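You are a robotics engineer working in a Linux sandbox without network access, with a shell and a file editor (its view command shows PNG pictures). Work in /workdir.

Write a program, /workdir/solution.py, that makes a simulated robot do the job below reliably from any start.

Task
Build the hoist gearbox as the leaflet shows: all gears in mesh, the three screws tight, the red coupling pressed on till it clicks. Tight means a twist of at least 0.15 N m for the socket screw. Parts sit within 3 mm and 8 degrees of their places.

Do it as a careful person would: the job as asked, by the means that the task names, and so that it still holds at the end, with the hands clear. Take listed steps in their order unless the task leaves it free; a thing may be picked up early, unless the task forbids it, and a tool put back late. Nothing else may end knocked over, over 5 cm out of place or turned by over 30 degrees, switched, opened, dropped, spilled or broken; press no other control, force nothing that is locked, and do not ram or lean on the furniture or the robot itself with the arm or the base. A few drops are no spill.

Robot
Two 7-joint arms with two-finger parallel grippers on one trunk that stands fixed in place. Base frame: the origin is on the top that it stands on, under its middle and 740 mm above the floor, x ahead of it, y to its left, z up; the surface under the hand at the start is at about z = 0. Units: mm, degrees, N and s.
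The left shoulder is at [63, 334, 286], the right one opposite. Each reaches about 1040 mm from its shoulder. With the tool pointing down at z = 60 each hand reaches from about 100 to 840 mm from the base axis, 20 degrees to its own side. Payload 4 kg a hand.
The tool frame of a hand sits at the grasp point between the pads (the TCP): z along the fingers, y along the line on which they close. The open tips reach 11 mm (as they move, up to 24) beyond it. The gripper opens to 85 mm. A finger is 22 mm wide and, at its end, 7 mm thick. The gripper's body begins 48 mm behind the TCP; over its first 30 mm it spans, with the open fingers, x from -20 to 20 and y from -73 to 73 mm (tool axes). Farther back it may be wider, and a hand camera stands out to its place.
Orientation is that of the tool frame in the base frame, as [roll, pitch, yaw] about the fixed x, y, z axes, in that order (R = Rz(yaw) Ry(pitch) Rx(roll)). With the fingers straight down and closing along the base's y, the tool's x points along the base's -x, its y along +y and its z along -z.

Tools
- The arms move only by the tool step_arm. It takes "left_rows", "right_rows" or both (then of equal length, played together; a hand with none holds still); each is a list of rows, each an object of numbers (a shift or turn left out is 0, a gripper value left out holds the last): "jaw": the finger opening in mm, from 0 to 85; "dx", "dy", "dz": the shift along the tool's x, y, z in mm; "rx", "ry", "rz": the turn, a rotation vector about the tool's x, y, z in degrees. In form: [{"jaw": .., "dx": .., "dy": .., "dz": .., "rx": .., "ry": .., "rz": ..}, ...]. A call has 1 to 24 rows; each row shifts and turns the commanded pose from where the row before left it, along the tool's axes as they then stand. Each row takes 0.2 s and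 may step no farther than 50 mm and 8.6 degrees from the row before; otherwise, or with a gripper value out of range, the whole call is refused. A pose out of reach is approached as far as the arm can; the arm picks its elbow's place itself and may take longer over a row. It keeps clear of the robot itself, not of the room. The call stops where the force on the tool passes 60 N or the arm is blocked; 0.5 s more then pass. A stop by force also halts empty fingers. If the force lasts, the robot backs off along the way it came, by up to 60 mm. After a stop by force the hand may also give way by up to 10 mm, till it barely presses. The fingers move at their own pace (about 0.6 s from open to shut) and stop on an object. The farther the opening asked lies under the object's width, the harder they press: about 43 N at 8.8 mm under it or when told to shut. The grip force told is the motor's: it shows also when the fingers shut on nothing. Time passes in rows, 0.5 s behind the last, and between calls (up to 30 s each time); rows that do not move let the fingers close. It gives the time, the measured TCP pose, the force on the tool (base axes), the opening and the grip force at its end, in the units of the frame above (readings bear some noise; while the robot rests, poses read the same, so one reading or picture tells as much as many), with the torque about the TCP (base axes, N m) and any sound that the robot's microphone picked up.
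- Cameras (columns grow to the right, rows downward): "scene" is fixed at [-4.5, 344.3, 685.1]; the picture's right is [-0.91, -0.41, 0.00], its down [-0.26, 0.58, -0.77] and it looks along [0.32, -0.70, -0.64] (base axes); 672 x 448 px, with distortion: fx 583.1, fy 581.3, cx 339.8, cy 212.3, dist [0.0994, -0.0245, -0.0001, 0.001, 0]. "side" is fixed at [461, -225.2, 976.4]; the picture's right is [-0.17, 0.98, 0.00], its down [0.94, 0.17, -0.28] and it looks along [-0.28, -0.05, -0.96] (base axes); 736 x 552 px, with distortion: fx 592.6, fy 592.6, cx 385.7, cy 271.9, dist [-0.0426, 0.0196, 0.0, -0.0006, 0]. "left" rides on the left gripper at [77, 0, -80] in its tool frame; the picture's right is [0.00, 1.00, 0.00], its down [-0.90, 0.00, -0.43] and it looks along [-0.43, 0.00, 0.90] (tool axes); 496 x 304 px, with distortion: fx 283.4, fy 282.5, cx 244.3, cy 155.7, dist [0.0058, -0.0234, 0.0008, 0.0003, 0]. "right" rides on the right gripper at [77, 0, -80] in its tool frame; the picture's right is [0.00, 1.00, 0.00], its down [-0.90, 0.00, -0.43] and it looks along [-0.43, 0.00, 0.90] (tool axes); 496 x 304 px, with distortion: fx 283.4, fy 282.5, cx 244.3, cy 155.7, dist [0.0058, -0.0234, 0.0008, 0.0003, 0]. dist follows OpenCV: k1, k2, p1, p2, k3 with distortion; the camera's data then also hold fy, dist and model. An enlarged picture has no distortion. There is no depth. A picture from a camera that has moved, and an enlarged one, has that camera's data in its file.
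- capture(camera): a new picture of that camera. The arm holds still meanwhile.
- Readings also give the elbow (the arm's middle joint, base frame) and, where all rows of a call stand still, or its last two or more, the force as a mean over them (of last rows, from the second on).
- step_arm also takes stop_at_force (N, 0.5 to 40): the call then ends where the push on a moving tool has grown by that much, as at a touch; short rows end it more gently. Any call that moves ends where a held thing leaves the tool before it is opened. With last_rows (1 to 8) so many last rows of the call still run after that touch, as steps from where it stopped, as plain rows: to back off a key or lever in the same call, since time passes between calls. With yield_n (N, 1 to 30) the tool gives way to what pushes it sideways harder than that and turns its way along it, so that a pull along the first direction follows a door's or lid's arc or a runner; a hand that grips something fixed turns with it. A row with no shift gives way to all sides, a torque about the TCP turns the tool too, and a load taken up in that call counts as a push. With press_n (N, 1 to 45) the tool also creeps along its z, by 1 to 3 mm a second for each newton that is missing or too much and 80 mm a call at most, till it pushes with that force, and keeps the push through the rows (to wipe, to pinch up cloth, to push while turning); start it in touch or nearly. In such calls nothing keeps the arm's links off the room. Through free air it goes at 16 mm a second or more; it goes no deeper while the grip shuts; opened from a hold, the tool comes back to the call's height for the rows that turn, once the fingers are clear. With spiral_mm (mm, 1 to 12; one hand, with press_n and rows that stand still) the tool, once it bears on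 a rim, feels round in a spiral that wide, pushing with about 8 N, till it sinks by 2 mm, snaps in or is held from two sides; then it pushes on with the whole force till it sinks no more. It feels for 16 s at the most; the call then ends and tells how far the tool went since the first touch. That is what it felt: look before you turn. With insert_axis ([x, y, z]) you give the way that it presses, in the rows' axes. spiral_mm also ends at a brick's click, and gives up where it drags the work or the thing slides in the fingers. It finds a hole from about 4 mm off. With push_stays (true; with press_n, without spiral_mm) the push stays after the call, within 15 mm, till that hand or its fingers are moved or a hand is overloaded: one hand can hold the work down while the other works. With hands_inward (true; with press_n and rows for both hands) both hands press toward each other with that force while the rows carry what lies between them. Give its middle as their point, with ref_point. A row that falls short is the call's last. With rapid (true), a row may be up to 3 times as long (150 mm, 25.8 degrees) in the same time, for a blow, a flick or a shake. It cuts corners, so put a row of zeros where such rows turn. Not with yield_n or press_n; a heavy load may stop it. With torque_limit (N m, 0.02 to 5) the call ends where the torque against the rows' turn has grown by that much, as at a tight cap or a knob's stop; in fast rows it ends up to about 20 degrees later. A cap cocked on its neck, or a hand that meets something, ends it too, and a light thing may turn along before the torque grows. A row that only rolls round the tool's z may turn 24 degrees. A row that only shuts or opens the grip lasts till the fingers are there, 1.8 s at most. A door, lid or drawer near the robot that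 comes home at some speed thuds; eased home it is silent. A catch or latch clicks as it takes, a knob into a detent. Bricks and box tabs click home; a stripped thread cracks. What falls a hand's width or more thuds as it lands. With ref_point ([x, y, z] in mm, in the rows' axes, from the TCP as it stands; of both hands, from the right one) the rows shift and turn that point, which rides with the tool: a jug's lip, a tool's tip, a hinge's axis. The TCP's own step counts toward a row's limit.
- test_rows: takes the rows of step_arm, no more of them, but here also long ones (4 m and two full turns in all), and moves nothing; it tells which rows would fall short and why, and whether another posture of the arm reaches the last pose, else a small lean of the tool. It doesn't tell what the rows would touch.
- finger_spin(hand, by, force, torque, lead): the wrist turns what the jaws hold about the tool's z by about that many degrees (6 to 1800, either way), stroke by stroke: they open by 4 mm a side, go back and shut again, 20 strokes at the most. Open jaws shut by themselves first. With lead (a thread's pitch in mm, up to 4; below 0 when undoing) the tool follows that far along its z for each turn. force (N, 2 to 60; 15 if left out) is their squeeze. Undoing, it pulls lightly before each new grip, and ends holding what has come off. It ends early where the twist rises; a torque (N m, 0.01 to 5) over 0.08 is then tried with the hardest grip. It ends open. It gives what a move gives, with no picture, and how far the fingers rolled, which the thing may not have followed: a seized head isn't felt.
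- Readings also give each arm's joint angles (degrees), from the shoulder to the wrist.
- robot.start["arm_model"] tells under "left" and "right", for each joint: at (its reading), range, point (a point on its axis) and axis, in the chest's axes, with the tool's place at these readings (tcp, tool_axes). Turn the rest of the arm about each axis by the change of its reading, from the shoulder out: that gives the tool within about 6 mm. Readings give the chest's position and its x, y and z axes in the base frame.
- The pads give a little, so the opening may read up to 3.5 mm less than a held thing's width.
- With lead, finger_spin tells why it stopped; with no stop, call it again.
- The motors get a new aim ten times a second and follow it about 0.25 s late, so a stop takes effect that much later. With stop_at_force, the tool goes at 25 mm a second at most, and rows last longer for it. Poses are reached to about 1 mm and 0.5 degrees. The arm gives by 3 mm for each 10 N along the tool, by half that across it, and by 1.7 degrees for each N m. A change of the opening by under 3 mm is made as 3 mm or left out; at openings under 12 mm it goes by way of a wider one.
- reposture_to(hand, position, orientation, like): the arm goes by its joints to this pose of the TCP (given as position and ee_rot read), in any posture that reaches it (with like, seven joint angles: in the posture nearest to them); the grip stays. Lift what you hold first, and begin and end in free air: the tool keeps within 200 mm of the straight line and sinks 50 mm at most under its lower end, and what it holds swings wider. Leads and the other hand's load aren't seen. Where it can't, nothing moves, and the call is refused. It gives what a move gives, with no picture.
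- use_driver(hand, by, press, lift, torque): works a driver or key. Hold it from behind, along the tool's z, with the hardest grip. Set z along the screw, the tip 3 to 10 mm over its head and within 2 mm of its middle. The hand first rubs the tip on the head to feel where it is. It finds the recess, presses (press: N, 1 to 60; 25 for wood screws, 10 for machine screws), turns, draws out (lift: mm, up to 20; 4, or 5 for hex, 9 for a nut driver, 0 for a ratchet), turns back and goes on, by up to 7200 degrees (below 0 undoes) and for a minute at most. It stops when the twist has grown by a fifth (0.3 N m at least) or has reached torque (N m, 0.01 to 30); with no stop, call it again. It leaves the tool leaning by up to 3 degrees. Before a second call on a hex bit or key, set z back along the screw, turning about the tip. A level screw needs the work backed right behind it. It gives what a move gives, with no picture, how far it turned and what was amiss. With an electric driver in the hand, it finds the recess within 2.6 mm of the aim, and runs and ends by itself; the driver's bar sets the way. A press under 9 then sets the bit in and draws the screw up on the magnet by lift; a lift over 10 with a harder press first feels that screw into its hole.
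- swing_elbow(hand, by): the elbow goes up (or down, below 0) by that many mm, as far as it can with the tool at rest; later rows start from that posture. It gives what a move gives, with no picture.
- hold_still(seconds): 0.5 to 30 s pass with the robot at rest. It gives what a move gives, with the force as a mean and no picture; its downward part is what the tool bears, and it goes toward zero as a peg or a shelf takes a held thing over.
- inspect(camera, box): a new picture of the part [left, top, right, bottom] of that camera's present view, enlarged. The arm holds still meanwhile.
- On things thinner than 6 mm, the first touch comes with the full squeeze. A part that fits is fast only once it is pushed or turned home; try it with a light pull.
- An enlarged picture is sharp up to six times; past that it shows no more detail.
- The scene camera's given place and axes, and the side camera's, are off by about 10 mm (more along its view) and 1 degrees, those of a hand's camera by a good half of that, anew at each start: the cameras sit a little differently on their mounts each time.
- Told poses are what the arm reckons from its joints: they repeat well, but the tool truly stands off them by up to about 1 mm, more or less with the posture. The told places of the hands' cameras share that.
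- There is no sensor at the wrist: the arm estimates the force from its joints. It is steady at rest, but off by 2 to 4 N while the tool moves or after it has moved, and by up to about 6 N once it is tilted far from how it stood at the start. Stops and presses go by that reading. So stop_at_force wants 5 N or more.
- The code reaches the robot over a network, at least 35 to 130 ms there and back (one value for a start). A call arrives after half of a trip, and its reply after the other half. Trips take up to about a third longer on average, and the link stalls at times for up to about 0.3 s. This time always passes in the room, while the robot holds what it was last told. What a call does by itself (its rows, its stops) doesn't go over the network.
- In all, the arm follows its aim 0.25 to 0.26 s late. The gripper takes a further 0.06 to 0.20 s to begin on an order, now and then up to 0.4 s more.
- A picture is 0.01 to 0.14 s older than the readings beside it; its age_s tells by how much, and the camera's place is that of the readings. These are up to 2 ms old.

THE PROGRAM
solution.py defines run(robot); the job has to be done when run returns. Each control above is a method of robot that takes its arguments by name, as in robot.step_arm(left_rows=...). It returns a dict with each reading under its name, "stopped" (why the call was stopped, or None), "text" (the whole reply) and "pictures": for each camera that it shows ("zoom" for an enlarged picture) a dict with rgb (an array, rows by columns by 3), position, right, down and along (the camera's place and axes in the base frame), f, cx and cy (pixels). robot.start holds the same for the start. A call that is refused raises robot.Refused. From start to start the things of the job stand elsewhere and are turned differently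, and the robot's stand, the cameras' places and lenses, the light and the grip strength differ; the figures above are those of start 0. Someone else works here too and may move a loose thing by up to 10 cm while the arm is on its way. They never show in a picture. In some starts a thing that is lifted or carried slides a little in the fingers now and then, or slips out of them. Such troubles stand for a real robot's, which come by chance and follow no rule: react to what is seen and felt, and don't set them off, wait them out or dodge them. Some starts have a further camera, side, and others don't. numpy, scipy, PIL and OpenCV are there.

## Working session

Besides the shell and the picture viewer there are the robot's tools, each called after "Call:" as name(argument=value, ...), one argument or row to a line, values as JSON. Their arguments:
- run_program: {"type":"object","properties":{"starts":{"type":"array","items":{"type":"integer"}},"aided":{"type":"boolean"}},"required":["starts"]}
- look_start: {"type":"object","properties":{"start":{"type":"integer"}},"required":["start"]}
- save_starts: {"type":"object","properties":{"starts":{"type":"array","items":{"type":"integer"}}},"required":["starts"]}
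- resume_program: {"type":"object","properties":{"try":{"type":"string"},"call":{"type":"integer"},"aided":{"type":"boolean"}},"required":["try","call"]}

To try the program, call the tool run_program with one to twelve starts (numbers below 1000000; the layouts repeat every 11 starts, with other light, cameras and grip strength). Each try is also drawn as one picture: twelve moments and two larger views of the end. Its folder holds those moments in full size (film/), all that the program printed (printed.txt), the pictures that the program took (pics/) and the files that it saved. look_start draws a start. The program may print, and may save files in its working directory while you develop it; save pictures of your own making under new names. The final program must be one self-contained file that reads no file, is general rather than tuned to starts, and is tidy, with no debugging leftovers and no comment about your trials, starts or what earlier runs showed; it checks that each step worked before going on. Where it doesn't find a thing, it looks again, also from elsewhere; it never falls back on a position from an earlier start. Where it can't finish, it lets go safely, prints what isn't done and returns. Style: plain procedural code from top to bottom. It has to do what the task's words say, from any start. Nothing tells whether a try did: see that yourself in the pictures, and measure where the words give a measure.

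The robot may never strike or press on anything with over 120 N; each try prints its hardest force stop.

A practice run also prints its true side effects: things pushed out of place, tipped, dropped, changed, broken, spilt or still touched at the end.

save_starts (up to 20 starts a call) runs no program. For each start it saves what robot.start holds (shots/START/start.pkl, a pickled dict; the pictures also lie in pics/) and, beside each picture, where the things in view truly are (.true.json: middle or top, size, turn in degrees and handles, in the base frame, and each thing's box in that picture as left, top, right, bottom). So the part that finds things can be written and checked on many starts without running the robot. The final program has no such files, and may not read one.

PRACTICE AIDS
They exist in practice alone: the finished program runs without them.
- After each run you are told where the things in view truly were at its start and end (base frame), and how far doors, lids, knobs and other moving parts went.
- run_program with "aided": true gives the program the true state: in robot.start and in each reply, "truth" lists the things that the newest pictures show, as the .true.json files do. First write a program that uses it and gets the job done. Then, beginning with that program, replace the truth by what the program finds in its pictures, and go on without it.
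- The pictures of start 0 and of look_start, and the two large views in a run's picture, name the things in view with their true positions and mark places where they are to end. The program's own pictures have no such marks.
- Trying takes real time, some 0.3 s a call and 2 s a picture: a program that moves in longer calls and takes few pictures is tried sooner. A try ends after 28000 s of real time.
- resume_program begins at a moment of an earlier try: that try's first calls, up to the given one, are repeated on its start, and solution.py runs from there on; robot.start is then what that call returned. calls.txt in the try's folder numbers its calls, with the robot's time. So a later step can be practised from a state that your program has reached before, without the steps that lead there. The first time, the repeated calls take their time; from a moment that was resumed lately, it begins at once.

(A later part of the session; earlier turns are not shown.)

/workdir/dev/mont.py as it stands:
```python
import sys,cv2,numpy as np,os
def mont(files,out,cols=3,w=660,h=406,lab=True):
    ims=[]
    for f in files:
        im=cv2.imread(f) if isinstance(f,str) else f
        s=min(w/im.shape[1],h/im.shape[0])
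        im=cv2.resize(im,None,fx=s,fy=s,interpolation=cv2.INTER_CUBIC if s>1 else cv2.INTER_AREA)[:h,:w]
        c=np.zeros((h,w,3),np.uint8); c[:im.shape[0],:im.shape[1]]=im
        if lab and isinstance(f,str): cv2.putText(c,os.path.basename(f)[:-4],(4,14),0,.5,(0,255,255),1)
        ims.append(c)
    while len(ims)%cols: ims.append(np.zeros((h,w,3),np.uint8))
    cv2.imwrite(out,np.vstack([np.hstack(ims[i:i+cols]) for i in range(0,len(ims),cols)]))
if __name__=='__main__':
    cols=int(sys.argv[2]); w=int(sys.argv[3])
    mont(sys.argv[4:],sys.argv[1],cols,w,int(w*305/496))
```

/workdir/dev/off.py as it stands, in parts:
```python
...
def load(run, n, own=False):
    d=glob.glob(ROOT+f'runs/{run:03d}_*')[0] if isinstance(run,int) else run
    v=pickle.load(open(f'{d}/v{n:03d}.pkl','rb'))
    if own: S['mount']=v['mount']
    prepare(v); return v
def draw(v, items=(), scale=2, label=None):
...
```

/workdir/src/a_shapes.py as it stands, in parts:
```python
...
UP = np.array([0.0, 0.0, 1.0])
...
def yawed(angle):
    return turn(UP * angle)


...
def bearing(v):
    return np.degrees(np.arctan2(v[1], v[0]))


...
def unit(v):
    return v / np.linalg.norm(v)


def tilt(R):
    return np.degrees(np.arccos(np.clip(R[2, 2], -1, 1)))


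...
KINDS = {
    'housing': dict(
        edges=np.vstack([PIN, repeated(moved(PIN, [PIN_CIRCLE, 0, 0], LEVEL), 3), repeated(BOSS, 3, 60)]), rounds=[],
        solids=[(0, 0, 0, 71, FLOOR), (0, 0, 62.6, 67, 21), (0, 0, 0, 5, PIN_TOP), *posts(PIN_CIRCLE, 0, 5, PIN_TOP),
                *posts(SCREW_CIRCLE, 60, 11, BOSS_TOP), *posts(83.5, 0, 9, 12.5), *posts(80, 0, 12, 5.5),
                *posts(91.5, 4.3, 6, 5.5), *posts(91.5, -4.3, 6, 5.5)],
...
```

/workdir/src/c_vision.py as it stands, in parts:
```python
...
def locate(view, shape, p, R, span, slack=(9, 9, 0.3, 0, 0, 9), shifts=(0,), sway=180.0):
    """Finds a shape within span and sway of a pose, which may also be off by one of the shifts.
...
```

```bash
cd /workdir && cat src/f_steps.py dev/hooks.py dev/t_all.py dev/off.py dev/build.py dev/pk.py dev/sum.py dev/ed.py
```

```text
# ---------------------------------------------------------------- the leaflet's steps

STROKE, THREAD_PITCH, SCREW_OPENING = 24.0, 1.25, 17.0
TIGHT = 0.22  # N m; the 0.15 asked for and a margin for the reading's noise


def on_housing(radius, angle, z):
    return S['housing']['p'] + S['housing']['R'] @ (radius * heading(angle)) + z * UP


def free_seat(kind, places):
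    """The first of these places (radius, angle) on the housing that has no part of this kind yet."""
    return on_housing(*places[len(parts_of(kind, True))], FLOOR)


def put_in(robot, kind, seat, yaws, entry, bite, release, twist=0.0, force=30):
    part = take(robot, kind)
    goal = bring_over(robot, seat, yaws, entry, release)
    if not work_in(robot, goal, bite, release, twist, force):
        raise Retry('it does not go in')
    let_go(robot, 5)
    felt = np.inf
    for force in (30, 40, 50, 50, None):
        height = height_over_seat(robot, part, seat)
        if height is None and (force != 30 or 'press' not in KINDS[kind]):
            raise Retry('it is not at its place')
        off = np.inf if height is None else max(min(height, felt), 0.7 * KINDS[kind]['height'] * flat(part['R'][:, 2]))
        last = force is None or 'press' not in KINDS[kind]
        if off < (1.8 if last else 1.0):
            return part
        if last:
            raise Retry('it does not go home')
        felt = abs(press_down(robot, part, seat, force))


def fit_bush(robot):
    seat = free_seat('bush', [(0, 0), (PIN_CIRCLE, 0), (PIN_CIRCLE, 120), (PIN_CIRCLE, 240)])
    return put_in(robot, 'bush', seat, range(0, 360, 10), PIN_TOP, 30, FLOOR)


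def fit_ring(robot):
    return put_in(robot, 'ring', on_housing(0, 0, FLOOR), range(0, 360, 4), 22, 19, FLOOR, 1.0)


def fit_planet(robot):
    seat = free_seat('planet', [(PIN_CIRCLE, 0), (PIN_CIRCLE, 120), (PIN_CIRCLE, 240)])
    towards = bearing(seat - S['housing']['p'])
    yaw = towards - 24 * ((towards - bearing(parts_of('ring')[0]['R'][:, 0])) * 42 / 360 + 0.5)
    return put_in(robot, 'planet', seat, yaw + np.arange(0, 360, 24), 34, 31, 27, 3.0, 12)


def fit_sun(robot):
    phases = []
    for planet in parts_of('planet'):
        towards = bearing(planet['p'] - S['housing']['p'])
        phases.append(towards - 30 * (0.5 - (towards + 180 - bearing(planet['R'][:, 0])) / 24))
    yaw = bearing(sum(heading(12 * phase) for phase in phases)) / 12
    note('sun phases', wrap(np.array(phases) - yaw, 30))  #dbg
    return put_in(robot, 'sun', on_housing(0, 0, FLOOR), yaw + np.arange(0, 360, 30), PIN_TOP, 31, FLOOR, 4.0, 38)


def fit_cover(robot):
    yaws = bearing(S['housing']['R'][:, 0]) + np.array([60, 180, 300])
    return put_in(robot, 'cover', on_housing(0, 0, FLOOR), yaws, SHAFT_TOP, 19, FLOOR, 0.5)


def screw_grip(seat, height, angle):
    """The tool's pose on a screw that stands so high over its seat; at angle 0 the fingers face away from the cover."""
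    side = bearing(seat - S['housing']['p']) + angle
    lift = max(height, 0.3) + KINDS['screw']['grip'] + finger_tip(KINDS['screw']['width'])
    return seat + lift * UP + SCREW_ASIDE * heading(side), hand_axes(side)


def drive_screw(robot, seat, height):
    """Turns the screw in by short strokes, since the cover leaves the fingers little room, and follows it down."""
    poses, jaws, sink = [], [], THREAD_PITCH * STROKE / 180
    for _ in range(int(np.clip(height / sink + 6, 6, 24))):
        poses += [screw_grip(seat, height, STROKE * end) for end in (-1, 0, 1, 1, 1, 0)]
        height -= sink
        poses += [screw_grip(seat, height, -STROKE)] * 2
        jaws += [SCREW_OPENING, None, None, None, 0, None, None, None]
    move(robot, *poses[0])
    play(robot, poses, jaws, rapid=True)
    set_jaws(robot, SCREW_OPENING)


def screw_twist(robot, seat):
    """One slow stroke. Gives the greatest twist in N m, from the torque reading and from how far the wrist gives."""
    move(robot, *screw_grip(seat, 0, STROKE))
    slack, twists = turn_of(tool()[1] @ S['aim'][1].T)[2], []
    set_jaws(robot, 0)
    for angle in np.linspace(STROKE, -STROKE, 11)[1:]:
        move(robot, *screw_grip(seat, 0, angle))
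        give = turn_of(tool()[1] @ S['aim'][1].T)[2] - slack
        twists.append((S['reading']['right_torque'][2] + give / 1.7) / 2)
    set_jaws(robot, SCREW_OPENING)
    note('twists', slack, np.array(twists))  #dbg
    return np.convolve(twists, [0.5, 0.5]).max()


def fit_screw(robot):
    seat = free_seat('screw', [(SCREW_CIRCLE, 60), (SCREW_CIRCLE, 180), (SCREW_CIRCLE, 300)])
    part = take(robot, 'screw')
    yaw = bearing(seat - S['housing']['p']) + bearing(held_pose()[1][:, 0]) - side_of(tool()[1])
    goal = bring_over(robot, seat, [yaw], LUG_TOP, BOSS_TOP)
    if not work_in(robot, goal, LUG_TOP - 4, BOSS_TOP - 0.5, 0, 8):
        raise Retry('it does not go in')
    move(robot, *screw_grip(seat, foot_height() - FLOOR - 0.8, -STROKE))
    part['p'], part['R'] = held_pose()
    S['held'] = None
    set_jaws(robot, SCREW_OPENING)
    for _ in range(12):
        height = height_over_seat(robot, part, seat)
        if height is None:
            rise(robot, 20)
            height = height_over_seat(robot, part, seat)
        if height is None:
            raise Retry('it is not in its hole')
        seat = np.r_[part['p'][:2], FLOOR]
        if height < 1.2 and screw_twist(robot, seat) > TIGHT:
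            rise(robot, 35)
            return part
        drive_screw(robot, seat, height)
    raise Failed('it does not get tight')


def fit_coupling(robot):
    seat, yaws = on_housing(0, 0, COUPLING_SEAT), bearing(S['housing']['R'][:, 0]) + np.array([0, 120, 240])
    part = take(robot, 'coupling')
    goal = bring_over(robot, seat, yaws, SHAFT_TOP, COUPLING_SEAT)
    S['clicked'] = False
    if not work_in(robot, goal, SHAFT_TOP - 4, COUPLING_SEAT + 4, 0, 12):
        raise Retry('it does not go on')
    let_go(robot, 5)
    if height_over_seat(robot, part, seat) is None:
        raise Retry('it is not at its place')
    for _ in range(3):
        if press_down(robot, part, seat, 40) < 1.5 and S['clicked']:
            return part
    raise Failed('it did not click')


STEPS = dict(bush=fit_bush, ring=fit_ring, planet=fit_planet, sun=fit_sun, cover=fit_cover, screw=fit_screw,
             coupling=fit_coupling)


def recover(robot):
    """Gets clear of the work after a try that went wrong, and empties the hand."""
    S['aim'], S['stale'] = tool(), True
    if S['held'] and S['reading']['right_opening'] < KINDS[S['held']['kind']]['width'] - 5:
        note('DROPPED', S['held']['kind'], tool()[0])  #dbg
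        S['held'] = None
        checkpoint('drop' + str(S['reading']['time_s']))  #dbg
    rise(robot, 30, 6)
    if S['held']:
        put_back(robot)


def with_retries(robot, step):
    why = None
    for _ in range(7):
        try:
            if why:
                recover(robot)
            return step(robot)
        except Retry as trouble:
            why = trouble
            note('RETRY', why)  #dbg
    raise Failed(why)


def stand_back(robot):
    """Puts down what is still held and takes the hand away from the work."""
    if S['held']:
        recover(robot)
    travel(robot, *lookouts()[1], 85)


def build(robot):
    with_retries(robot, find_housing)
    with_retries(robot, calibrate)
    with_retries(robot, survey)
    mark_table()
    checkpoint('survey')  #dbg
    assemble(robot)


def assemble(robot):
    for kind, step in STEPS.items():
        while len(parts_of(kind, True)) < KINDS[kind]['count']:
            with_retries(robot, step)['home'] = True
            checkpoint(kind + str(len(parts_of(kind, True))))  #dbg


def run(robot):
    get_ready(robot)
    try:
        build(robot)
        print('The gearbox is built.')
    except (Failed, robot.Refused) as why:
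        print(f'Stopped: {why}. Not fitted:',
              ', '.join(kind for kind in STEPS if len(parts_of(kind, True)) < KINDS[kind]['count']))
    try:
        with_retries(robot, stand_back)
    except (Failed, robot.Refused) as why:
        print(f'The hand could not be taken clear: {why}.')
# ---- development hooks
import pickle as _pk, time as _time, base64 as _b64, zlib as _zl, traceback as _tb
np.set_printoptions(precision=2, suppress=True, linewidth=200)
_look = look
_N = [0]
_CALLS = [0]
_LOG = open('log.txt', 'w')
_FULL = open('full.txt', 'w')
def _fmt(a):
    return f'{a:.2f}' if isinstance(a, (float, np.floating)) else str(a)
def note(*a):
    line = f"[{_CALLS[0]} t{S['reading']['time_s']:.0f}] " + ' '.join(map(_fmt, a))
    print(line, file=_LOG, flush=True); print(line, file=_FULL, flush=True)
_SKIP = ('time_s', 'left_', 'right_', 'right joints', 'chest ')
def note_reply(r, options):
    extra = ' | '.join(l for l in r['text'].splitlines() if not l.startswith(_SKIP))
    print(f"   #{_CALLS[0]} {r['right_position']} {r['right_ee_rot']} F{r['right_wrist_force']} T{r['right_torque']} o{r['right_opening']} g{r['right_gripper_force']} j{np.round(r['right_joint angles']).astype(int).tolist()} {options or ''} {extra}", file=_FULL, flush=True)
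    if extra and 'changed by as much' not in extra: print(f'   #{_CALLS[0]} {extra}', file=_LOG, flush=True)
def _bare(q): return q and {k: v for k, v in q.items() if k != 'view'}
def look(robot, point=None, radius=None):
    v = _look(robot, point, radius)
    _pk.dump({k: v[k] for k in ('rgb', 'f', 'centre', 'told_eye', 'told_axes', 'tool', 'opening')} | dict(mount=S['mount'].copy(), point=point, parts=[_bare(q) for q in S['parts']], held=_bare(S['held'])), open(f'v{_N[0]:03d}.pkl', 'wb'))
    v['n'] = _N[0]; _N[0] += 1
    return v
class _Proxy:
    def __init__(self, robot): self._r = robot; self.start = robot.start; self.Refused = robot.Refused
    def __getattr__(self, name):
        f = getattr(self._r, name)
        def call(**k):
            _CALLS[0] += 1
            return f(**k)
        return call
def checkpoint(name):
    note('CHECKPOINT', name, 'call', _CALLS[0])
    st = dict(S); st['reading'] = {k: v for k, v in S['reading'].items() if k != 'pictures'}
    st['parts'] = [q if q is S['held'] else _bare(q) for q in S['parts']]
    _pk.dump((st, _CALLS[0]), open(f'state_{name}.pkl', 'wb'))
_STATE = None
def _resume():
    if _STATE is None: return False
    st, _CALLS[0] = _pk.loads(_zl.decompress(_b64.b64decode(_STATE)))
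    S.clear(); S.update(st)
    return True
_run = run
def run(robot):
    global get_ready, build
    robot = _Proxy(robot); t = _time.time()
    try:
        if _resume():
            S.setdefault('clicked', False)
            get_ready = lambda robot: None
            build = assemble
        _run(robot)
    except Exception:
        print(_tb.format_exc()[-400:])
    print(round(_time.time() - t), round(_time.process_time()))
"""offline helpers"""
import pickle, glob, json, re, time, sys, os
import numpy as np, cv2
ROOT='/workdir/'
for _f in sorted(glob.glob(ROOT+'src/*.py')):
    exec(compile(open(_f).read(), _f, 'exec'))
sys.path.insert(0,ROOT+'dev')
from mont import mont
S["mount"]=np.zeros(6)
def note(*a): print(*a)
np.set_printoptions(precision=2, suppress=True, linewidth=160)
def load(run, n, own=False):
    d=glob.glob(ROOT+f'runs/{run:03d}_*')[0] if isinstance(run,int) else run
    v=pickle.load(open(f'{d}/v{n:03d}.pkl','rb'))
    if own: S['mount']=v['mount']
    prepare(v); return v
def draw(v, items=(), scale=2, label=None):
    im=cv2.resize(np.ascontiguousarray(v['rgb'][...,::-1]),None,fx=scale,fy=scale,interpolation=cv2.INTER_CUBIC)
    cols=[(0,255,0),(0,0,255),(255,0,255),(255,255,0),(0,255,255),(255,0,0)]
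    for i,(shape,p,R) in enumerate(items):
        shape=KINDS[shape] if isinstance(shape,str) else shape
        uv=(project(v,visible_edges(v,shape,p,R)[:,:3])+.5)*scale-.5
        for u in uv:
            if abs(u).max()<5000: cv2.circle(im,tuple(np.round(u*8).astype(int)),6,cols[i%6],-1,cv2.LINE_AA,3)
    if label: cv2.putText(im,str(label),(5,22),0,.7,(0,255,255),2)
    return im
def truth(start):
    out={}
    for f in glob.glob(ROOT+f'shots/{start%11}/pics/*.true.json'):
        d=json.load(open(f))
        for t in (d['things'] if isinstance(d,dict) and 'things' in d else d): out[t['name']]=t
    return out
NAMES={'bronze bush':'bush','planet gear':'planet','sun gear shaft':'sun','ring gear':'ring','gearbox cover':'cover','socket screw':'screw','drive coupling':'coupling'}
def truths(start):
    out=[]
    for f in glob.glob(ROOT+f'shots/{start%11}/pics/*.true.json'):
        for t in json.load(open(f))['things']:
            if t['name'] in NAMES:
                k=NAMES[t['name']]; c=np.array(t['centre'])
                if k=='cover': c=np.array([390,-270,0.])
                if not any(k==k2 and flat(c-c2)<3 for k2,c2 in out): out.append((k,c))
    return out
"""build.py final | dev MAIN [STATE.pkl]"""
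import sys, glob, base64, zlib, re
src=''.join(open(f).read() for f in sorted(glob.glob('/workdir/src/*.py')))
if sys.argv[1]=='final':
    src=''.join(l for l in src.splitlines(True) if not l.rstrip().endswith('#dbg')).rstrip()+'\n'
else:
    hooks=open('/workdir/dev/hooks.py').read()
    if len(sys.argv)>3:
        hooks=hooks.replace('_STATE = None','_STATE = %r'%base64.b64encode(zlib.compress(open(sys.argv[3],'rb').read())).decode())
        import pickle; print('resume at call',pickle.load(open(sys.argv[3],'rb'))[1])
    src+='\n'+hooks+'\n'+open('/workdir/dev/'+sys.argv[2]+'.py').read()
compile(src,'solution.py','exec')
open('/workdir/solution.py','w').write(src)
import sys,pickle
sys.path.insert(0,'/workdir/dev')
from mont import mont
import os,cv2
out,cols,w=sys.argv[1],int(sys.argv[2]),int(sys.argv[3])
ims=[]
for f in sys.argv[4:]:
    z=pickle.load(open(f,'rb'))
    z=z[0] if isinstance(z,tuple) else z
    im=z['rgb'][:,:,::-1].copy(); cv2.putText(im,os.path.basename(f)[:-4],(4,14),0,.45,(0,255,255),1); ims.append(im)
mont(ims,out,cols,w,int(w*305/496))
"""sum.py RUN : one short account per start"""
import sys,glob,re
for d in sorted(glob.glob(f'/workdir/runs/{int(sys.argv[1]):03d}_start*'),key=lambda d:int(d.split('start')[1])):
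    L=open(d+'/log.txt').read().splitlines()
    cps=[l.split()[3] for l in L if 'CHECKPOINT' in l]
    print('==',d.split('/')[-1],'last',cps[-1] if cps else None,'|',open(d+'/printed.txt').read().strip().replace('\n',' | ')[-200:])
    last=''
    for l in L:
        if 'CHECKPOINT' in l: last=l.split()[3]
        m=re.search(r'in hand (\w+) (\d+) ([\d.]+) \[([^]]*)\] \[([^]]*)\]',l)
        odd=m and (float(m.group(3))<0.55 or max(abs(float(x)) for x in m.group(4).split())>1.5)
        m2=re.search(r'pressed (\w+) (\S+)',l)
        if "measured " in l and "pose" not in l or "RETRY" in l or 'DROPPED' in l or odd or (m2 and abs(float(m2.group(2)))>2.5 and m2.group(1)!='coupling') or 'thud' in l or 'wiggle' in l and 'wiggle 0.50' not in l: print('    ',last,l[:140])
A,B,C,D,E,F=[f'/workdir/src/{x}.py' for x in ('a_shapes','b_motion','c_vision','d_survey','e_handle','f_steps')]
def sub(f, a, b):
    s=open(f).read(); assert s.count(a)==1, (f,s.count(a),a); open(f,'w').write(s.replace(a,b))
def func(f, name, text):
    """replaces a whole top-level function"""
    import re
    s=open(f).read(); i=s.index(f'def {name}(')
    m=re.search(r'\n\n\n(?=\S)',s[i:]); j=i+m.start() if m else len(s.rstrip('\n'))
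    open(f,'w').write(s[:i]+text.strip('\n')+s[j:])
```

```bash
cd /workdir && echo S9; grep -n "" runs/025_start9/full.txt | awk -F: '$1>0' | grep -n "" >/dev/null; grep -A40 "CHECKPOINT planet2" runs/025_start9/full.txt | cut -c1-260 | head -60
```

```text
S9
[295 t448] CHECKPOINT planet2 call 295
   #296 [206.7, -308.0, 189.2] [-179.9, -0.4, -50.1] F[-1.3, -0.4, 0.1] T[0.11, -0.01, 0.11] o85.2 g0.0 j[-2, -14, -8, 142, -2, 51, -55]  
   #297 [186.7, -324.3, 202.8] [-179.9, -0.1, -70.9] F[1.3, 0.5, 0.2] T[-0.12, 0.45, 0.13] o85.2 g0.1 j[-9, -19, -7, 142, -3, 57, -68]  right hand out of reach, approached as far as the arm can: row 4 (row 4: the arm would meet the robot's body; short by 10.0 
[297 t456] RETRY the hand did not get to its place (None)
   #298 [186.5, -324.6, 232.8] [-179.9, -0.2, -71.4] F[-0.4, -0.1, -1.0] T[-0.11, 0.08, 0.09] o85.2 g0.2 j[-9, -22, -6, 137, -3, 65, -67]  
   #299 [186.3, -324.7, 200.1] [179.8, 0.3, 2.6] F[-0.2, 0.5, 0.5] T[-0.09, 0.07, 0.07] o85.2 g0.0 j[13, -19, 7, 142, 3, 56, -5]  
   #300 [186.4, -324.7, 200.3] [179.8, 0.3, 2.4] F[-0.2, 0.5, 0.5] T[-0.09, 0.07, 0.06] o85.2 g0.1 j[13, -19, 7, 142, 3, 56, -6]  
[302 t461] examine planet 83 0.98 [ 177.98 -329.75   -0.27] -3.67 True
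[303 t461] examine coupling 84 0.68 [ 204.32 -418.97   -0.4 ] -58.34 True
[304 t461] examine screw 85 0.23 [ 182.68 -330.27    9.98] 0.00 True
   #305 [139.7, -502.8, 190.0] [180.0, -0.1, -65.2] F[-0.4, 0.9, -0.3] T[-0.32, 0.05, 0.13] o85.2 g0.0 j[-15, -11, 43, 138, 10, 50, -14]  
[307 t469] examine sun 87 0.88 [  92.13 -451.12   -0.16] 6.96 True
   #308 [247.0, -364.5, 189.3] [179.8, 0.2, -10.4] F[-0.9, -0.5, -0.6] T[0.1, 0.07, 0.28] o85.2 g0.0 j[10, -7, 18, 138, 3, 50, -4]  
   #310 [194.5, -197.0, 189.8] [179.9, 0.1, 45.0] F[0.4, -2.0, -0.2] T[0.26, 0.18, 0.12] o85.2 g0.0 j[34, -7, -9, 137, -1, 50, 3]  
   #312 [45.1, -140.5, 189.2] [-179.9, 0.1, 94.6] F[-1.2, 0.3, 0.7] T[-0.04, -0.01, 0.02] o85.2 g0.0 j[56, -7, -33, 136, -5, 50, 9]  
   #314 [183.9, 7.7, 239.8] [-180.0, -11.8, 69.6] F[0.1, -0.1, 1.0] T[0.01, 0.27, 0.06] o85.2 g0.0 j[46, 5, -25, 117, 3, 47, -3]  
   #316 [356.2, -124.2, 239.9] [180.0, -12.2, 34.7] F[-1.0, -1.0, 0.5] T[0.13, 0.01, 0.14] o85.2 g0.1 j[27, 4, -8, 118, 1, 46, -1]  
[318 t490] examine cover 93 0.81 [ 390.13 -269.96   -0.27] -0.04 True
[319 t490] examine screw 94 0.77 [395.11 -74.83  10.07] -0.00 True
[320 t490] examine screw 95 0.71 [ 395.01 -114.93   10.02] -0.00 True
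[321 t490] examine screw 96 0.82 [395.01 -34.85  10.05] -0.00 True
   #322 [185.4, -326.6, 208.3] [179.9, -0.5, -76.3] F[-1.2, 0.2, -0.7] T[-0.04, 0.06, 0.08] o85.2 g0.0 j[11, -20, 6, 141, 3, 59, -84]  right hand out of reach, approached as far as the arm can: row 17 (row 17: the arm would meet the robot's body; short by 8.0 
[322 t499] RETRY the hand did not get to its place (None)
   #323 [185.7, -327.3, 238.5] [180.0, -0.5, -76.3] F[-0.2, -0.4, -1.5] T[-0.03, 0.12, 0.14] o85.2 g0.1 j[6, -23, 3, 136, 2, 66, -81]  
   #324 [185.9, -327.6, 200.2] [179.9, 0.2, 1.2] F[-1.2, -1.0, 1.1] T[0.26, -0.08, 0.18] o85.2 g0.1 j[22, -20, 14, 143, 6, 57, -10]  
   #325 [186.1, -327.6, 200.4] [179.9, 0.2, 1.0] F[-1.1, -1.1, 1.1] T[0.29, -0.06, 0.19] o85.2 g0.1 j[21, -20, 14, 143, 6, 57, -11]  
[327 t504] examine planet 98 0.98 [ 178.05 -329.83   -0.3 ] -3.67 True
[328 t504] examine coupling 99 0.67 [ 204.4  -418.96   -0.24] -58.56 True
[329 t504] examine screw 100 0.24 [ 182.58 -330.39   10.01] -0.00 True
   #330 [139.4, -503.2, 190.0] [-179.7, 0.2, -65.4] F[-0.9, 2.3, -1.3] T[-0.3, 0.11, 0.24] o85.2 g0.1 j[-7, -13, 50, 138, 12, 51, -17]  
[332 t511] examine sun 102 0.89 [  92.36 -450.75   -0.21] 7.24 True
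   #333 [292.2, -564.6, 299.8] [-179.7, -11.8, -45.3] F[-0.2, 0.4, 0.0] T[-0.1, 0.07, -0.08] o85.2 g0.1 j[3, -7, 43, 114, 7, 59, -7]  
   #334 [292.9, -563.9, 299.7] [-179.9, -11.9, -45.0] F[-0.9, -0.2, -0.1] T[-0.14, 0.01, 0.17] o85.2 g0.3 j[-42, -4, 3, 113, 0, 59, 0] reposture 
   #335 [248.6, -362.7, 190.1] [180.0, 0.1, -10.1] F[-0.8, -0.7, -0.9] T[-0.1, -0.21, 0.01] o85.2 g0.1 j[-30, -6, -18, 136, -2, 50, 4]  
   #337 [194.7, -195.3, 189.0] [179.7, 0.0, 45.2] F[-0.5, -0.8, -0.3] T[0.03, -0.07, 0.16] o85.2 g0.0 j[-4, -8, -42, 136, -6, 50, 11]  
   #339 [44.4, -141.6, 189.6] [179.9, 0.3, 95.1] F[-0.6, -2.1, -1.2] T[0.05, 0.16, -0.1] o85.2 g0.1 j[19, -14, -60, 136, -15, 52, 26]  
   #341 [293.6, -563.9, 300.5] [-180.0, -12.3, -45.3] F[0.8, -0.4, 0.0] T[0.02, 0.19, 0.22] o85.2 g0.0 j[-41, -5, 4, 114, 0, 59, -1]  
   #342 [294.2, -563.1, 300.5] [179.9, -12.3, -45.1] F[1.0, -0.2, 0.1] T[0.01, 0.19, 0.18] o85.2 g0.1 j[-41, -5, 4, 114, 1, 59, -1] reposture 
   #343 [180.6, 7.1, 242.1] [-179.9, -12.1, 70.1] F[1.3, 2.1, -1.2] T[-0.46, 0.17, 0.15] o85.2 g0.1 j[18, 8, -57, 116, 10, 48, -10]  
   #344 [184.6, 8.6, 240.1] [-179.6, -12.1, 69.8] F[-0.1, 2.2, -0.4] T[-0.55, -0.07, 0.23] o85.2 g0.1 j[18, 9, -56, 116, 10, 47, -10]  
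   #346 [294.2, -563.9, 298.9] [-179.6, -11.9, -45.1] F[0.3, 1.4, -0.4] T[-0.2, 0.24, 0.05] o85.2 g0.1 j[-42, -4, 3, 113, 0, 59, 0]  
```

```bash
cd /workdir && cat runs/025_start27/log.txt | head -30 | cut -c1-200; python3 dev/pk.py v/m.png 4 400 runs/025_start27/v00[0-7].pkl
```

```text
[6 t13] examine housing 1 0.22 [ 410.1  -465.34   -5.91] -5.88 True
[9 t17] examine housing 3 0.30 [263.29 -84.41  -5.12] -59.26 True
[12 t22] examine housing 5 0.36 [261.72 -82.32  -9.72] -4.69 True
[25 t45] examine housing 12 0.16 [ 409.16 -471.83    5.83] -60.60 True
[30 t53] examine housing 15 0.31 [263.84 -80.22   6.06] -59.76 True
```

View /workdir/v/m.png

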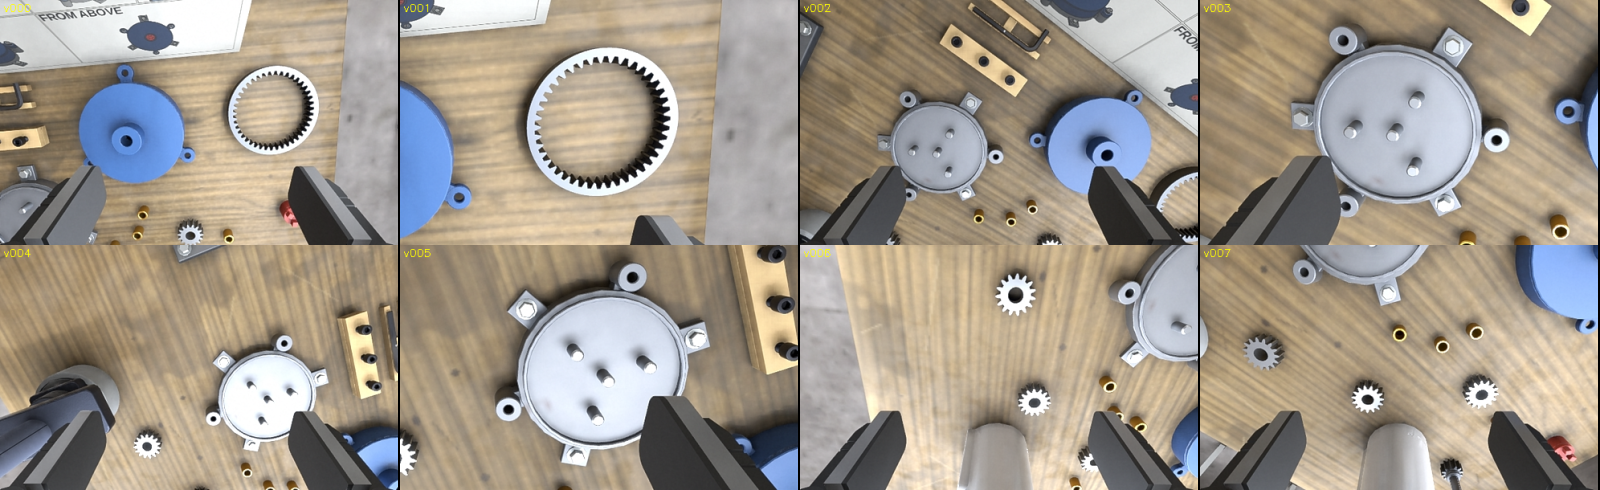

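```bash
cd /workdir/dev && grep -h calibrated ../runs/025_*/log.txt | cut -c1-150; cat > x1.py <<'E'
from off import *
ims=[]
for n in (3,5,15):
    v=load('/workdir/runs/025_start27',n,True)
    c=v['point']-17*UP
    sight=unit(c-v['eye'])
    for yaw in (0,60):
      for sh in ((-15,-5,5,15),range(-24,25,4)):
        t=time.time()
        sh_,p,R=locate(v,KINDS['housing'],c,yawed(yaw),6,(9,9,9,1,1,9),np.outer(sh,sight),8)
        print(n,yaw,len(sh),round(sh_,2),p,round(bearing(R[:,0]),1),round(tilt(R),1),round(time.time()-t,1))
      ims.append(draw(v,[('housing',p,R)]))
mont(ims,'../v/m.png',2,700,430)
E
python3 x1.py
```

```text
[26 t50] calibrated 8 [-0.57  1.23 -1.    0.71 -0.15  0.21] [254.67 -90.09   0.  ] -0.22 0.17
[24 t47] calibrated 8 [ 0.54  1.44  5.22  0.1   0.11 -0.51] [255.14 -89.91   0.  ] 0.13 0.24
[26 t48] calibrated 8 [ 0.51 -4.85  6.37  0.38  0.29 -1.09] [255.06 -90.38   0.  ] 0.11 0.20
[26 t46] calibrated 8 [ 5.83 -3.26  6.2   0.25 -0.25  0.28] [254.7  -90.17   0.  ] 0.07 0.26
[25 t46] calibrated 8 [ 4.89  4.54 10.15 -0.49  0.43  0.94] [254.46 -90.39   0.  ] -0.04 0.19
[26 t48] calibrated 8 [-7.28  1.73 -1.14 -0.04 -0.49  1.01] [255.05 -89.6    0.  ] 0.09 0.19
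[25 t45] calibrated 8 [ 0.98  2.59  4.76 -0.11  0.05 -0.04] [255.09 -90.27   0.  ] -0.05 0.25
[25 t50] calibrated 8 [-0.82 -5.68  3.3  -0.32 -0.07 -0.02] [255.08 -90.12   0.  ] 0.05 0.26
[25 t52] calibrated 8 [-0.61  0.18  1.9   0.31  0.54  0.08] [255.46 -90.35   0.  ] -0.11 0.21
[24 t46] calibrated 8 [  2.56  -1.64 -10.25  -0.28  -0.07  -0.33] [255.1  -89.88   0.  ] -0.05 0.27
[27 t48] calibrated 8 [-1.19 -0.51  4.16  0.19  0.33  0.06] [255.13 -90.36   0.  ] 0.01 0.18
3 0 4 0.41 [262.55 -80.87 -10.94] 4.1 1.1 1.2
3 0 13 0.4 [261.25 -80.04 -13.06] 3.9 0.9 4.2
3 60 4 0.34 [264.17 -83.95  -5.75] 61.0 0.9 1.3
3 60 13 0.32 [263.78 -83.65  -7.45] 59.5 1.7 4.0
5 0 4 0.35 [262.04 -82.84 -10.83] -5.0 0.8 1.2
5 0 13 0.38 [261.92 -82.61  -8.98] -4.3 0.3 4.1
5 60 4 0.37 [260.27 -80.78  -6.31] 60.7 0.5 1.4
5 60 13 0.39 [260.24 -80.99  -6.42] 60.8 1.0 4.3
15 0 4 0.8 [262.03 -82.23  11.59] -0.1 0.2 1.3
15 0 13 0.79 [262.04 -82.2   11.63] -0.1 0.3 4.2
15 60 4 0.3 [263.72 -79.99   5.05] 60.4 0.2 1.3
15 60 13 0.31 [263.72 -79.96   4.81] 60.4 0.4 4.2
```

View /workdir/v/m.png

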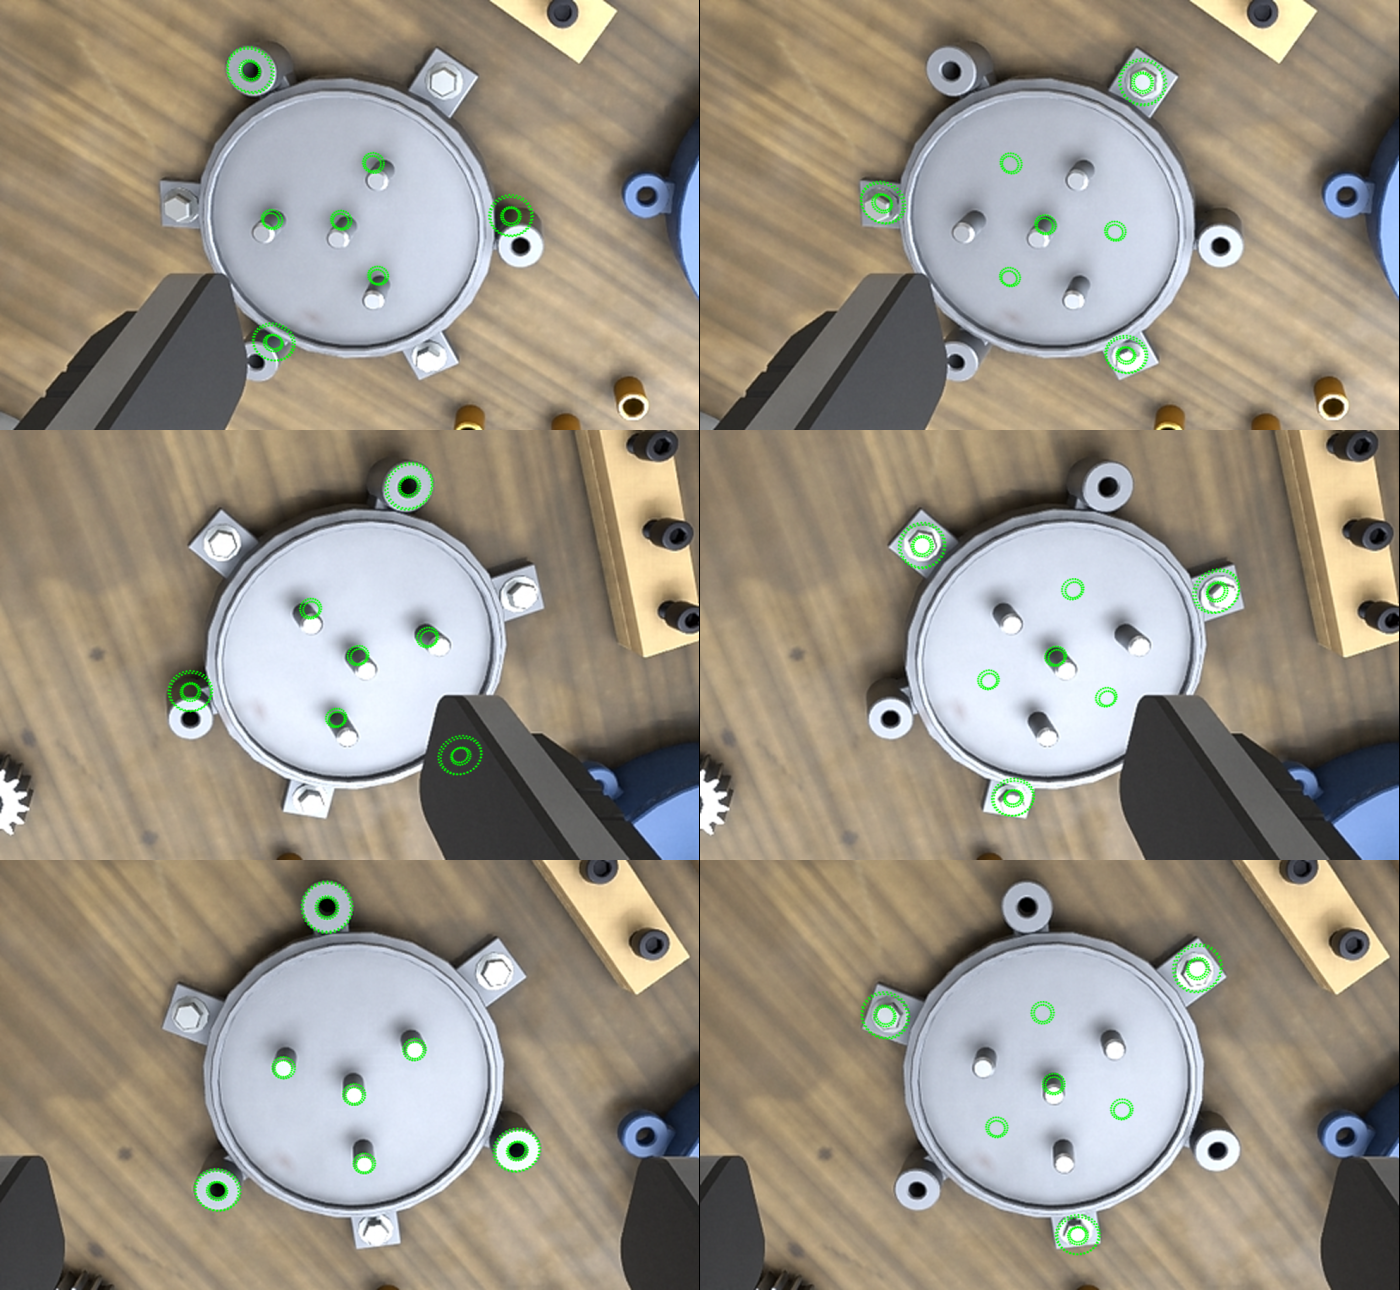

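```bash
cd /workdir && grep -B14 "RETRY the grip missed" runs/025_start9/full.txt | cut -c1-220; echo; grep -B6 -m1 "RETRY the hand did not" runs/025_start28/full.txt | cut -c1-420; echo; grep -B8 -A14 -m1 "DROPPED" runs/025_start1/full.txt | cut -c1-260; echo;  grep -B8 -A10 -m1 "DROPPED" runs/025_start25/full.txt | cut -c1-260
```

```text
   #221 [289.2, -90.2, 56.4] [-179.8, -0.2, -0.1] F[0.0, 0.8, 2.3] T[-0.17, 0.23, 0.2] o18.4 g0.1 j[40, 30, -8, 127, 10, 24, -56] {'stop_at_force': 30} stopped in row 11 (right hand): the force on the tool changed by as 
[221 t333] push 30 True [289.2 -90.2  56.4] [0.0, 0.8, 2.3]
[221 t333] pressed planet 0.54
   #222 [288.9, -90.4, 81.4] [-179.9, -0.2, -0.2] F[0.5, -0.3, 0.1] T[-0.07, 0.28, -0.07] o18.4 g0.0 j[39, 26, -9, 126, 9, 29, -55]  
[223 t334] seated planet 57 0.93 [-0.02  0.62  0.25] [  0.06  -0.2  -15.51]
[223 t334] CHECKPOINT planet1 call 223
   #224 [132.6, -216.3, 59.4] [179.9, 28.3, 53.4] F[-0.6, 0.8, 1.0] T[-0.15, 0.07, 0.04] o49.6 g0.0 j[36, 36, -25, 137, 17, 41, -24]  
[225 t338] examine planet 58 0.96 [ 128.77 -221.26   -0.32] -12.83 True
   #226 [132.7, -215.8, 38.9] [-179.9, 27.8, 53.2] F[-1.5, 0.3, 0.5] T[-0.23, -0.13, 0.47] o49.6 g0.0 j[38, 39, -23, 138, 19, 36, -25]  
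   #227 [132.8, -216.2, 27.5] [-179.9, 27.9, 53.2] F[-1.3, 0.3, 0.7] T[0.01, 0.01, 0.23] o49.6 g0.1 j[39, 41, -22, 138, 21, 33, -26] {'stop_at_force': 9} 
   #228 [132.8, -216.2, 27.4] [-179.9, 27.8, 53.2] F[-1.2, 0.5, 0.9] T[-0.1, 0.05, 0.22] o0.0 g38.6 j[39, 41, -21, 138, 21, 33, -26]  
[228 t342] grip planet lean 28.00 twist -4.40 off [ 0.13  0.2  -0.46] [ 0.17  0.2  -0.38] 0.00
   #229 [132.9, -216.1, 27.4] [-179.9, 27.8, 53.2] F[-1.1, 0.5, 1.0] T[-0.09, 0.06, 0.22] o50.4 g0.0 j[39, 41, -21, 138, 21, 33, -26]  
   #230 [132.8, -216.1, 35.9] [-179.9, 27.7, 53.2] F[-1.5, 1.0, 1.0] T[-0.03, 0.01, 0.33] o50.4 g0.0 j[38, 40, -22, 138, 20, 35, -25]  
[230 t344] RETRY the grip missed

   #587 [297.4, -169.0, 58.4] [-179.8, 0.0, -83.8] F[1.9, -0.5, 3.2] T[-0.15, 0.09, 0.04] o12.9 g46.1 j[51, 26, 22, 136, -27, 21, -89]  
   #588 [297.4, -169.0, 58.4] [-179.8, 0.0, -83.8] F[1.7, 0.5, -0.6] T[-0.12, 0.22, 0.02] o16.3 g0.1 j[51, 26, 22, 136, -27, 21, -89]  
[588 t1198] twists 0.17 [ 0.02  0.27  0.32  0.26  0.16  0.11  0.1   0.11 -0.05 -0.04]
   #589 [297.0, -168.4, 92.7] [-179.8, 0.0, -83.8] F[-0.3, 0.2, -1.3] T[0.09, -0.1, -0.12] o16.3 g0.0 j[57, 21, 29, 134, -21, 29, -95]  
[589 t1200] CHECKPOINT screw3 call 589
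   #590 [163.8, -421.3, 210.0] [179.8, -0.6, 31.0] F[-0.1, 0.9, -0.5] T[-0.09, 0.01, -0.18] o85.1 g0.0 j[-8, -21, 23, 141, 9, 59, 56]  stops so far: 1 | stopped in row 17 (right hand): the arm was blocked (arm near the robot's body); the commanded pose is now the measured one
[590 t1205] RETRY the hand did not get to its place (stopped in row 17 (right hand): the arm was blocked (arm near the robot's body); the commanded pose is now the measured one)

   #516 [267.9, -499.5, 55.6] [179.6, -0.1, -43.0] F[0.4, 0.0, 1.4] T[0.22, -0.28, -0.21] o37.7 g0.0 j[-32, 25, 9, 139, -12, 17, 9]  
   #517 [266.8, -499.2, 55.7] [179.6, -0.2, -43.0] F[-0.6, -0.5, 0.1] T[0.02, -0.45, -0.27] o37.7 g0.0 j[-32, 25, 9, 139, -12, 17, 9]  
   #518 [266.4, -499.6, 28.7] [179.6, -0.2, -43.0] F[-2.0, -0.5, 1.4] T[0.17, -0.52, -0.12] o37.7 g0.1 j[-35, 30, 6, 140, -14, 10, 11] {'stop_at_force': 9} 
   #519 [266.3, -499.6, 28.8] [179.6, -0.2, -43.0] F[-2.2, -0.7, 1.8] T[0.17, -0.52, -0.13] o29.6 g48.9 j[-35, 30, 6, 140, -14, 10, 11]  
[519 t1082] grip coupling lean 0.00 twist -3.45 off [-0.58  0.08 -0.74] [-0.65  0.15 -0.84] 29.60
   #520 [266.6, -499.7, 40.4] [179.6, -0.2, -43.0] F[-1.4, -0.2, -0.8] T[0.19, -0.32, -0.29] o29.6 g49.0 j[-34, 28, 7, 140, -14, 13, 10]  
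   #521 [342.2, -354.5, 119.5] [179.6, -0.3, -11.4] F[-1.6, -1.4, -0.2] T[0.31, -0.57, -0.4] o0.0 g40.1 j[-2, 15, 3, 132, -1, 33, -6]  stopped in row 14 (right hand): the held thing left the tool; the commanded pose is now the measured one
[521 t1086] RETRY it slipped out of the fingers
[521 t1086] DROPPED coupling [ 342.2 -354.5  119.5]
[521 t1086] CHECKPOINT drop1086.5 call 521
   #522 [342.3, -354.0, 149.7] [179.7, -0.3, -11.4] F[-1.0, -0.5, -1.3] T[0.2, -0.3, -0.3] o0.0 g39.2 j[-2, 11, 3, 129, 0, 40, -6]  
   #523 [342.7, -354.0, 200.3] [-179.7, -0.2, -4.9] F[-0.8, 0.0, -0.1] T[0.18, -0.35, -0.66] o84.8 g0.0 j[-3, 5, 2, 124, -1, 51, 1]  
   #524 [342.8, -353.7, 199.6] [-179.7, 0.0, -5.0] F[-0.9, 0.2, 0.1] T[0.14, -0.38, -0.61] o84.8 g0.1 j[-3, 5, 2, 123, -1, 52, 1]  
[526 t1090] examine coupling 93 0.22 [ 255.94 -434.1     0.02] -6.92 True
   #527 [140.0, -500.8, 189.9] [-179.6, 0.1, -65.4] F[0.4, -0.3, 0.2] T[0.29, -0.23, -0.18] o84.8 g0.0 j[-32, -9, 29, 138, 5, 50, -7]  
   #529 [247.6, -363.2, 190.0] [-179.9, -0.1, -10.2] F[-0.9, -0.3, 0.2] T[0.13, -0.5, -0.49] o84.8 g0.1 j[-7, -7, 3, 137, 0, 49, 0]  
[531 t1100] examine coupling 96 0.20 [ 255.55 -427.75   -0.01] -54.17 True
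   #532 [194.1, -196.1, 190.1] [179.7, 0.3, 45.4] F[-0.3, -0.8, 0.1] T[0.29, -0.44, -0.22] o84.8 g0.0 j[18, -6, -24, 136, -3, 50, 6]  
   #534 [43.7, -140.1, 190.4] [179.8, 0.0, 94.9] F[-0.1, -0.3, -0.7] T[0.27, -0.3, -0.42] o84.8 g0.0 j[41, -9, -46, 136, -8, 50, 14]  
   #536 [183.0, 8.4, 240.2] [-179.9, -12.1, 70.0] F[-0.6, -0.1, 0.3] T[0.11, -0.33, -0.42] o84.8 g0.0 j[33, 6, -40, 117, 6, 47, -6]  
   #538 [354.5, -123.2, 240.1] [179.9, -11.9, 35.0] F[-0.2, -0.3, -1.2] T[0.26, -0.08, -0.18] o84.8 g0.1 j[13, 5, -23, 117, 3, 47, -3]  
   #540 [419.0, -360.5, 240.0] [-179.9, -11.7, -5.2] F[-0.1, 0.3, -0.1] T[0.15, -0.05, -0.19] o84.8 g0.1 j[-8, 4, -3, 117, 0, 47, 0]  
   #542 [314.0, -584.9, 240.1] [-179.9, -12.1, -45.3] F[-0.2, 0.4, -0.2] T[0.23, -0.23, -0.16] o84.8 g0.0 j[-29, 3, 17, 118, -2, 47, 2]  

   #294 [70.8, -466.5, 105.4] [-179.9, 28.2, -83.6] F[0.8, 1.3, 0.0] T[-0.23, 0.1, 0.17] o21.7 g0.1 j[-71, 24, 18, 136, -6, 50, 11]  
   #295 [69.8, -465.6, 106.0] [-179.9, 28.2, -83.6] F[1.5, 1.4, 1.4] T[-0.29, 0.25, 0.21] o21.7 g0.0 j[-71, 24, 18, 136, -6, 50, 11]  
   #296 [70.0, -465.0, 50.5] [-179.9, 28.2, -83.6] F[-0.6, 1.6, 0.1] T[-0.07, -0.03, 0.2] o21.7 g0.1 j[-74, 34, 15, 138, -11, 37, 15] {'stop_at_force': 9} 
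   #297 [70.0, -465.1, 50.8] [179.6, 28.1, -83.9] F[0.3, 0.8, 1.4] T[-0.06, 0.16, 0.16] o13.7 g54.8 j[-73, 34, 16, 138, -10, 37, 14]  
[297 t491] grip sun lean 28.00 twist 1.94 off [-0.29  0.46  0.38] [-0.34  0.47  0.07] 13.70
   #298 [69.8, -464.8, 63.1] [179.6, 28.0, -83.8] F[0.3, 1.1, -1.3] T[-0.09, 0.15, 0.13] o13.7 g54.5 j[-72, 32, 16, 138, -10, 40, 14]  
   #299 [197.9, -525.0, 91.7] [179.4, 28.1, -51.9] F[-0.1, 0.2, -0.1] T[-0.13, 0.04, -0.02] o0.0 g43.9 j[-48, 33, 8, 118, -2, 58, 5]  stopped in row 11 (right hand): the held thing left the tool; the commanded pose is now the measured one
[299 t494] RETRY it slipped out of the fingers
[299 t494] DROPPED sun [ 197.9 -525.    91.7]
[299 t494] CHECKPOINT drop494.5 call 299
   #300 [197.8, -524.9, 122.4] [179.4, 28.0, -51.9] F[-0.5, 1.0, -0.9] T[-0.03, 0.06, 0.01] o0.0 g44.2 j[-47, 29, 8, 116, -2, 63, 5]  
[300 t496] sun phases [-0.15  0.62 -0.47]
   #301 [197.8, -524.8, 200.5] [-179.7, -0.1, -54.8] F[-0.8, 0.5, -0.1] T[-0.07, -0.04, 0.18] o85.1 g0.0 j[-46, -1, 9, 130, 0, 51, 1]  
   #302 [197.9, -524.8, 199.6] [-179.7, 0.0, -54.8] F[-0.8, 0.2, 0.4] T[0.0, -0.04, 0.16] o85.1 g0.0 j[-46, -1, 9, 130, 0, 51, 1]  
[304 t499] examine coupling 68 0.71 [ 274.75 -440.3    -0.32] 47.33 True
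   #305 [140.3, -502.3, 190.1] [-180.0, 0.0, -65.1] F[0.8, 0.5, 0.7] T[-0.01, 0.0, 0.15] o85.1 g0.0 j[-50, -7, 13, 138, 2, 50, -3]  
   #307 [247.5, -364.1, 190.0] [-179.9, -0.1, -10.0] F[0.1, 0.3, 0.3] T[-0.01, 0.04, 0.05] o85.1 g0.0 j[-24, -7, -12, 137, -2, 50, 4]  
   #309 [194.7, -196.5, 189.8] [179.5, -0.1, 45.1] F[1.2, -0.4, 0.1] T[0.03, 0.03, 0.04] o85.1 g0.1 j[2, -8, -38, 136, -6, 50, 10]  
   #311 [44.2, -140.7, 189.9] [-179.8, -0.2, 94.8] F[0.9, 0.8, 0.1] T[0.01, 0.08, 0.21] o85.1 g0.0 j[23, -13, -57, 136, -14, 52, 24]  
```

```bash
cd /workdir && python3 dev/pk.py v/m.png 3 560 runs/025_start1/v09[2356].pkl runs/025_start25/v06[79].pkl; ls runs/025_start1 | grep -v '^v[0-9]' | tr '\n' ' '; ls runs | tr '\n' ' '
```

```text
calls.txt film film.png full.txt log.txt pics printed.txt solution.py state_bush1.pkl state_bush2.pkl state_bush3.pkl state_bush4.pkl state_cover1.pkl state_drop1086.5.pkl state_planet1.pkl state_planet2.pkl state_planet3.pkl state_ring1.pkl state_screw1.pkl state_screw2.pkl state_screw3.pkl state_sun1.pkl state_survey.pkl 002_start0 003_start0 004_start1 005_start1 006_start12 007_start12 008_start0 009_start2 009_start3 009_start4 009_start5 009_start6 009_start7 010_start0 010_start3 010_start5 011_start0 012_start0 013_start0 014_start0 015_start0 016_start0 017_start0 018_start0 019_start0 020_start0 021_start0 022_start1 022_start10 022_start2 022_start3 022_start4 022_start5 022_start6 022_start7 022_start8 022_start9 023_start5 024_start1 024_start10 024_start20 024_start21 024_start22 024_start23 024_start24 024_start25 024_start5 024_start6 024_start7 024_start9 025_start1 025_start25 025_start26 025_start27 025_start28 025_start29 025_start30 025_start31 025_start32 025_start33 025_start6 025_start9 
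```

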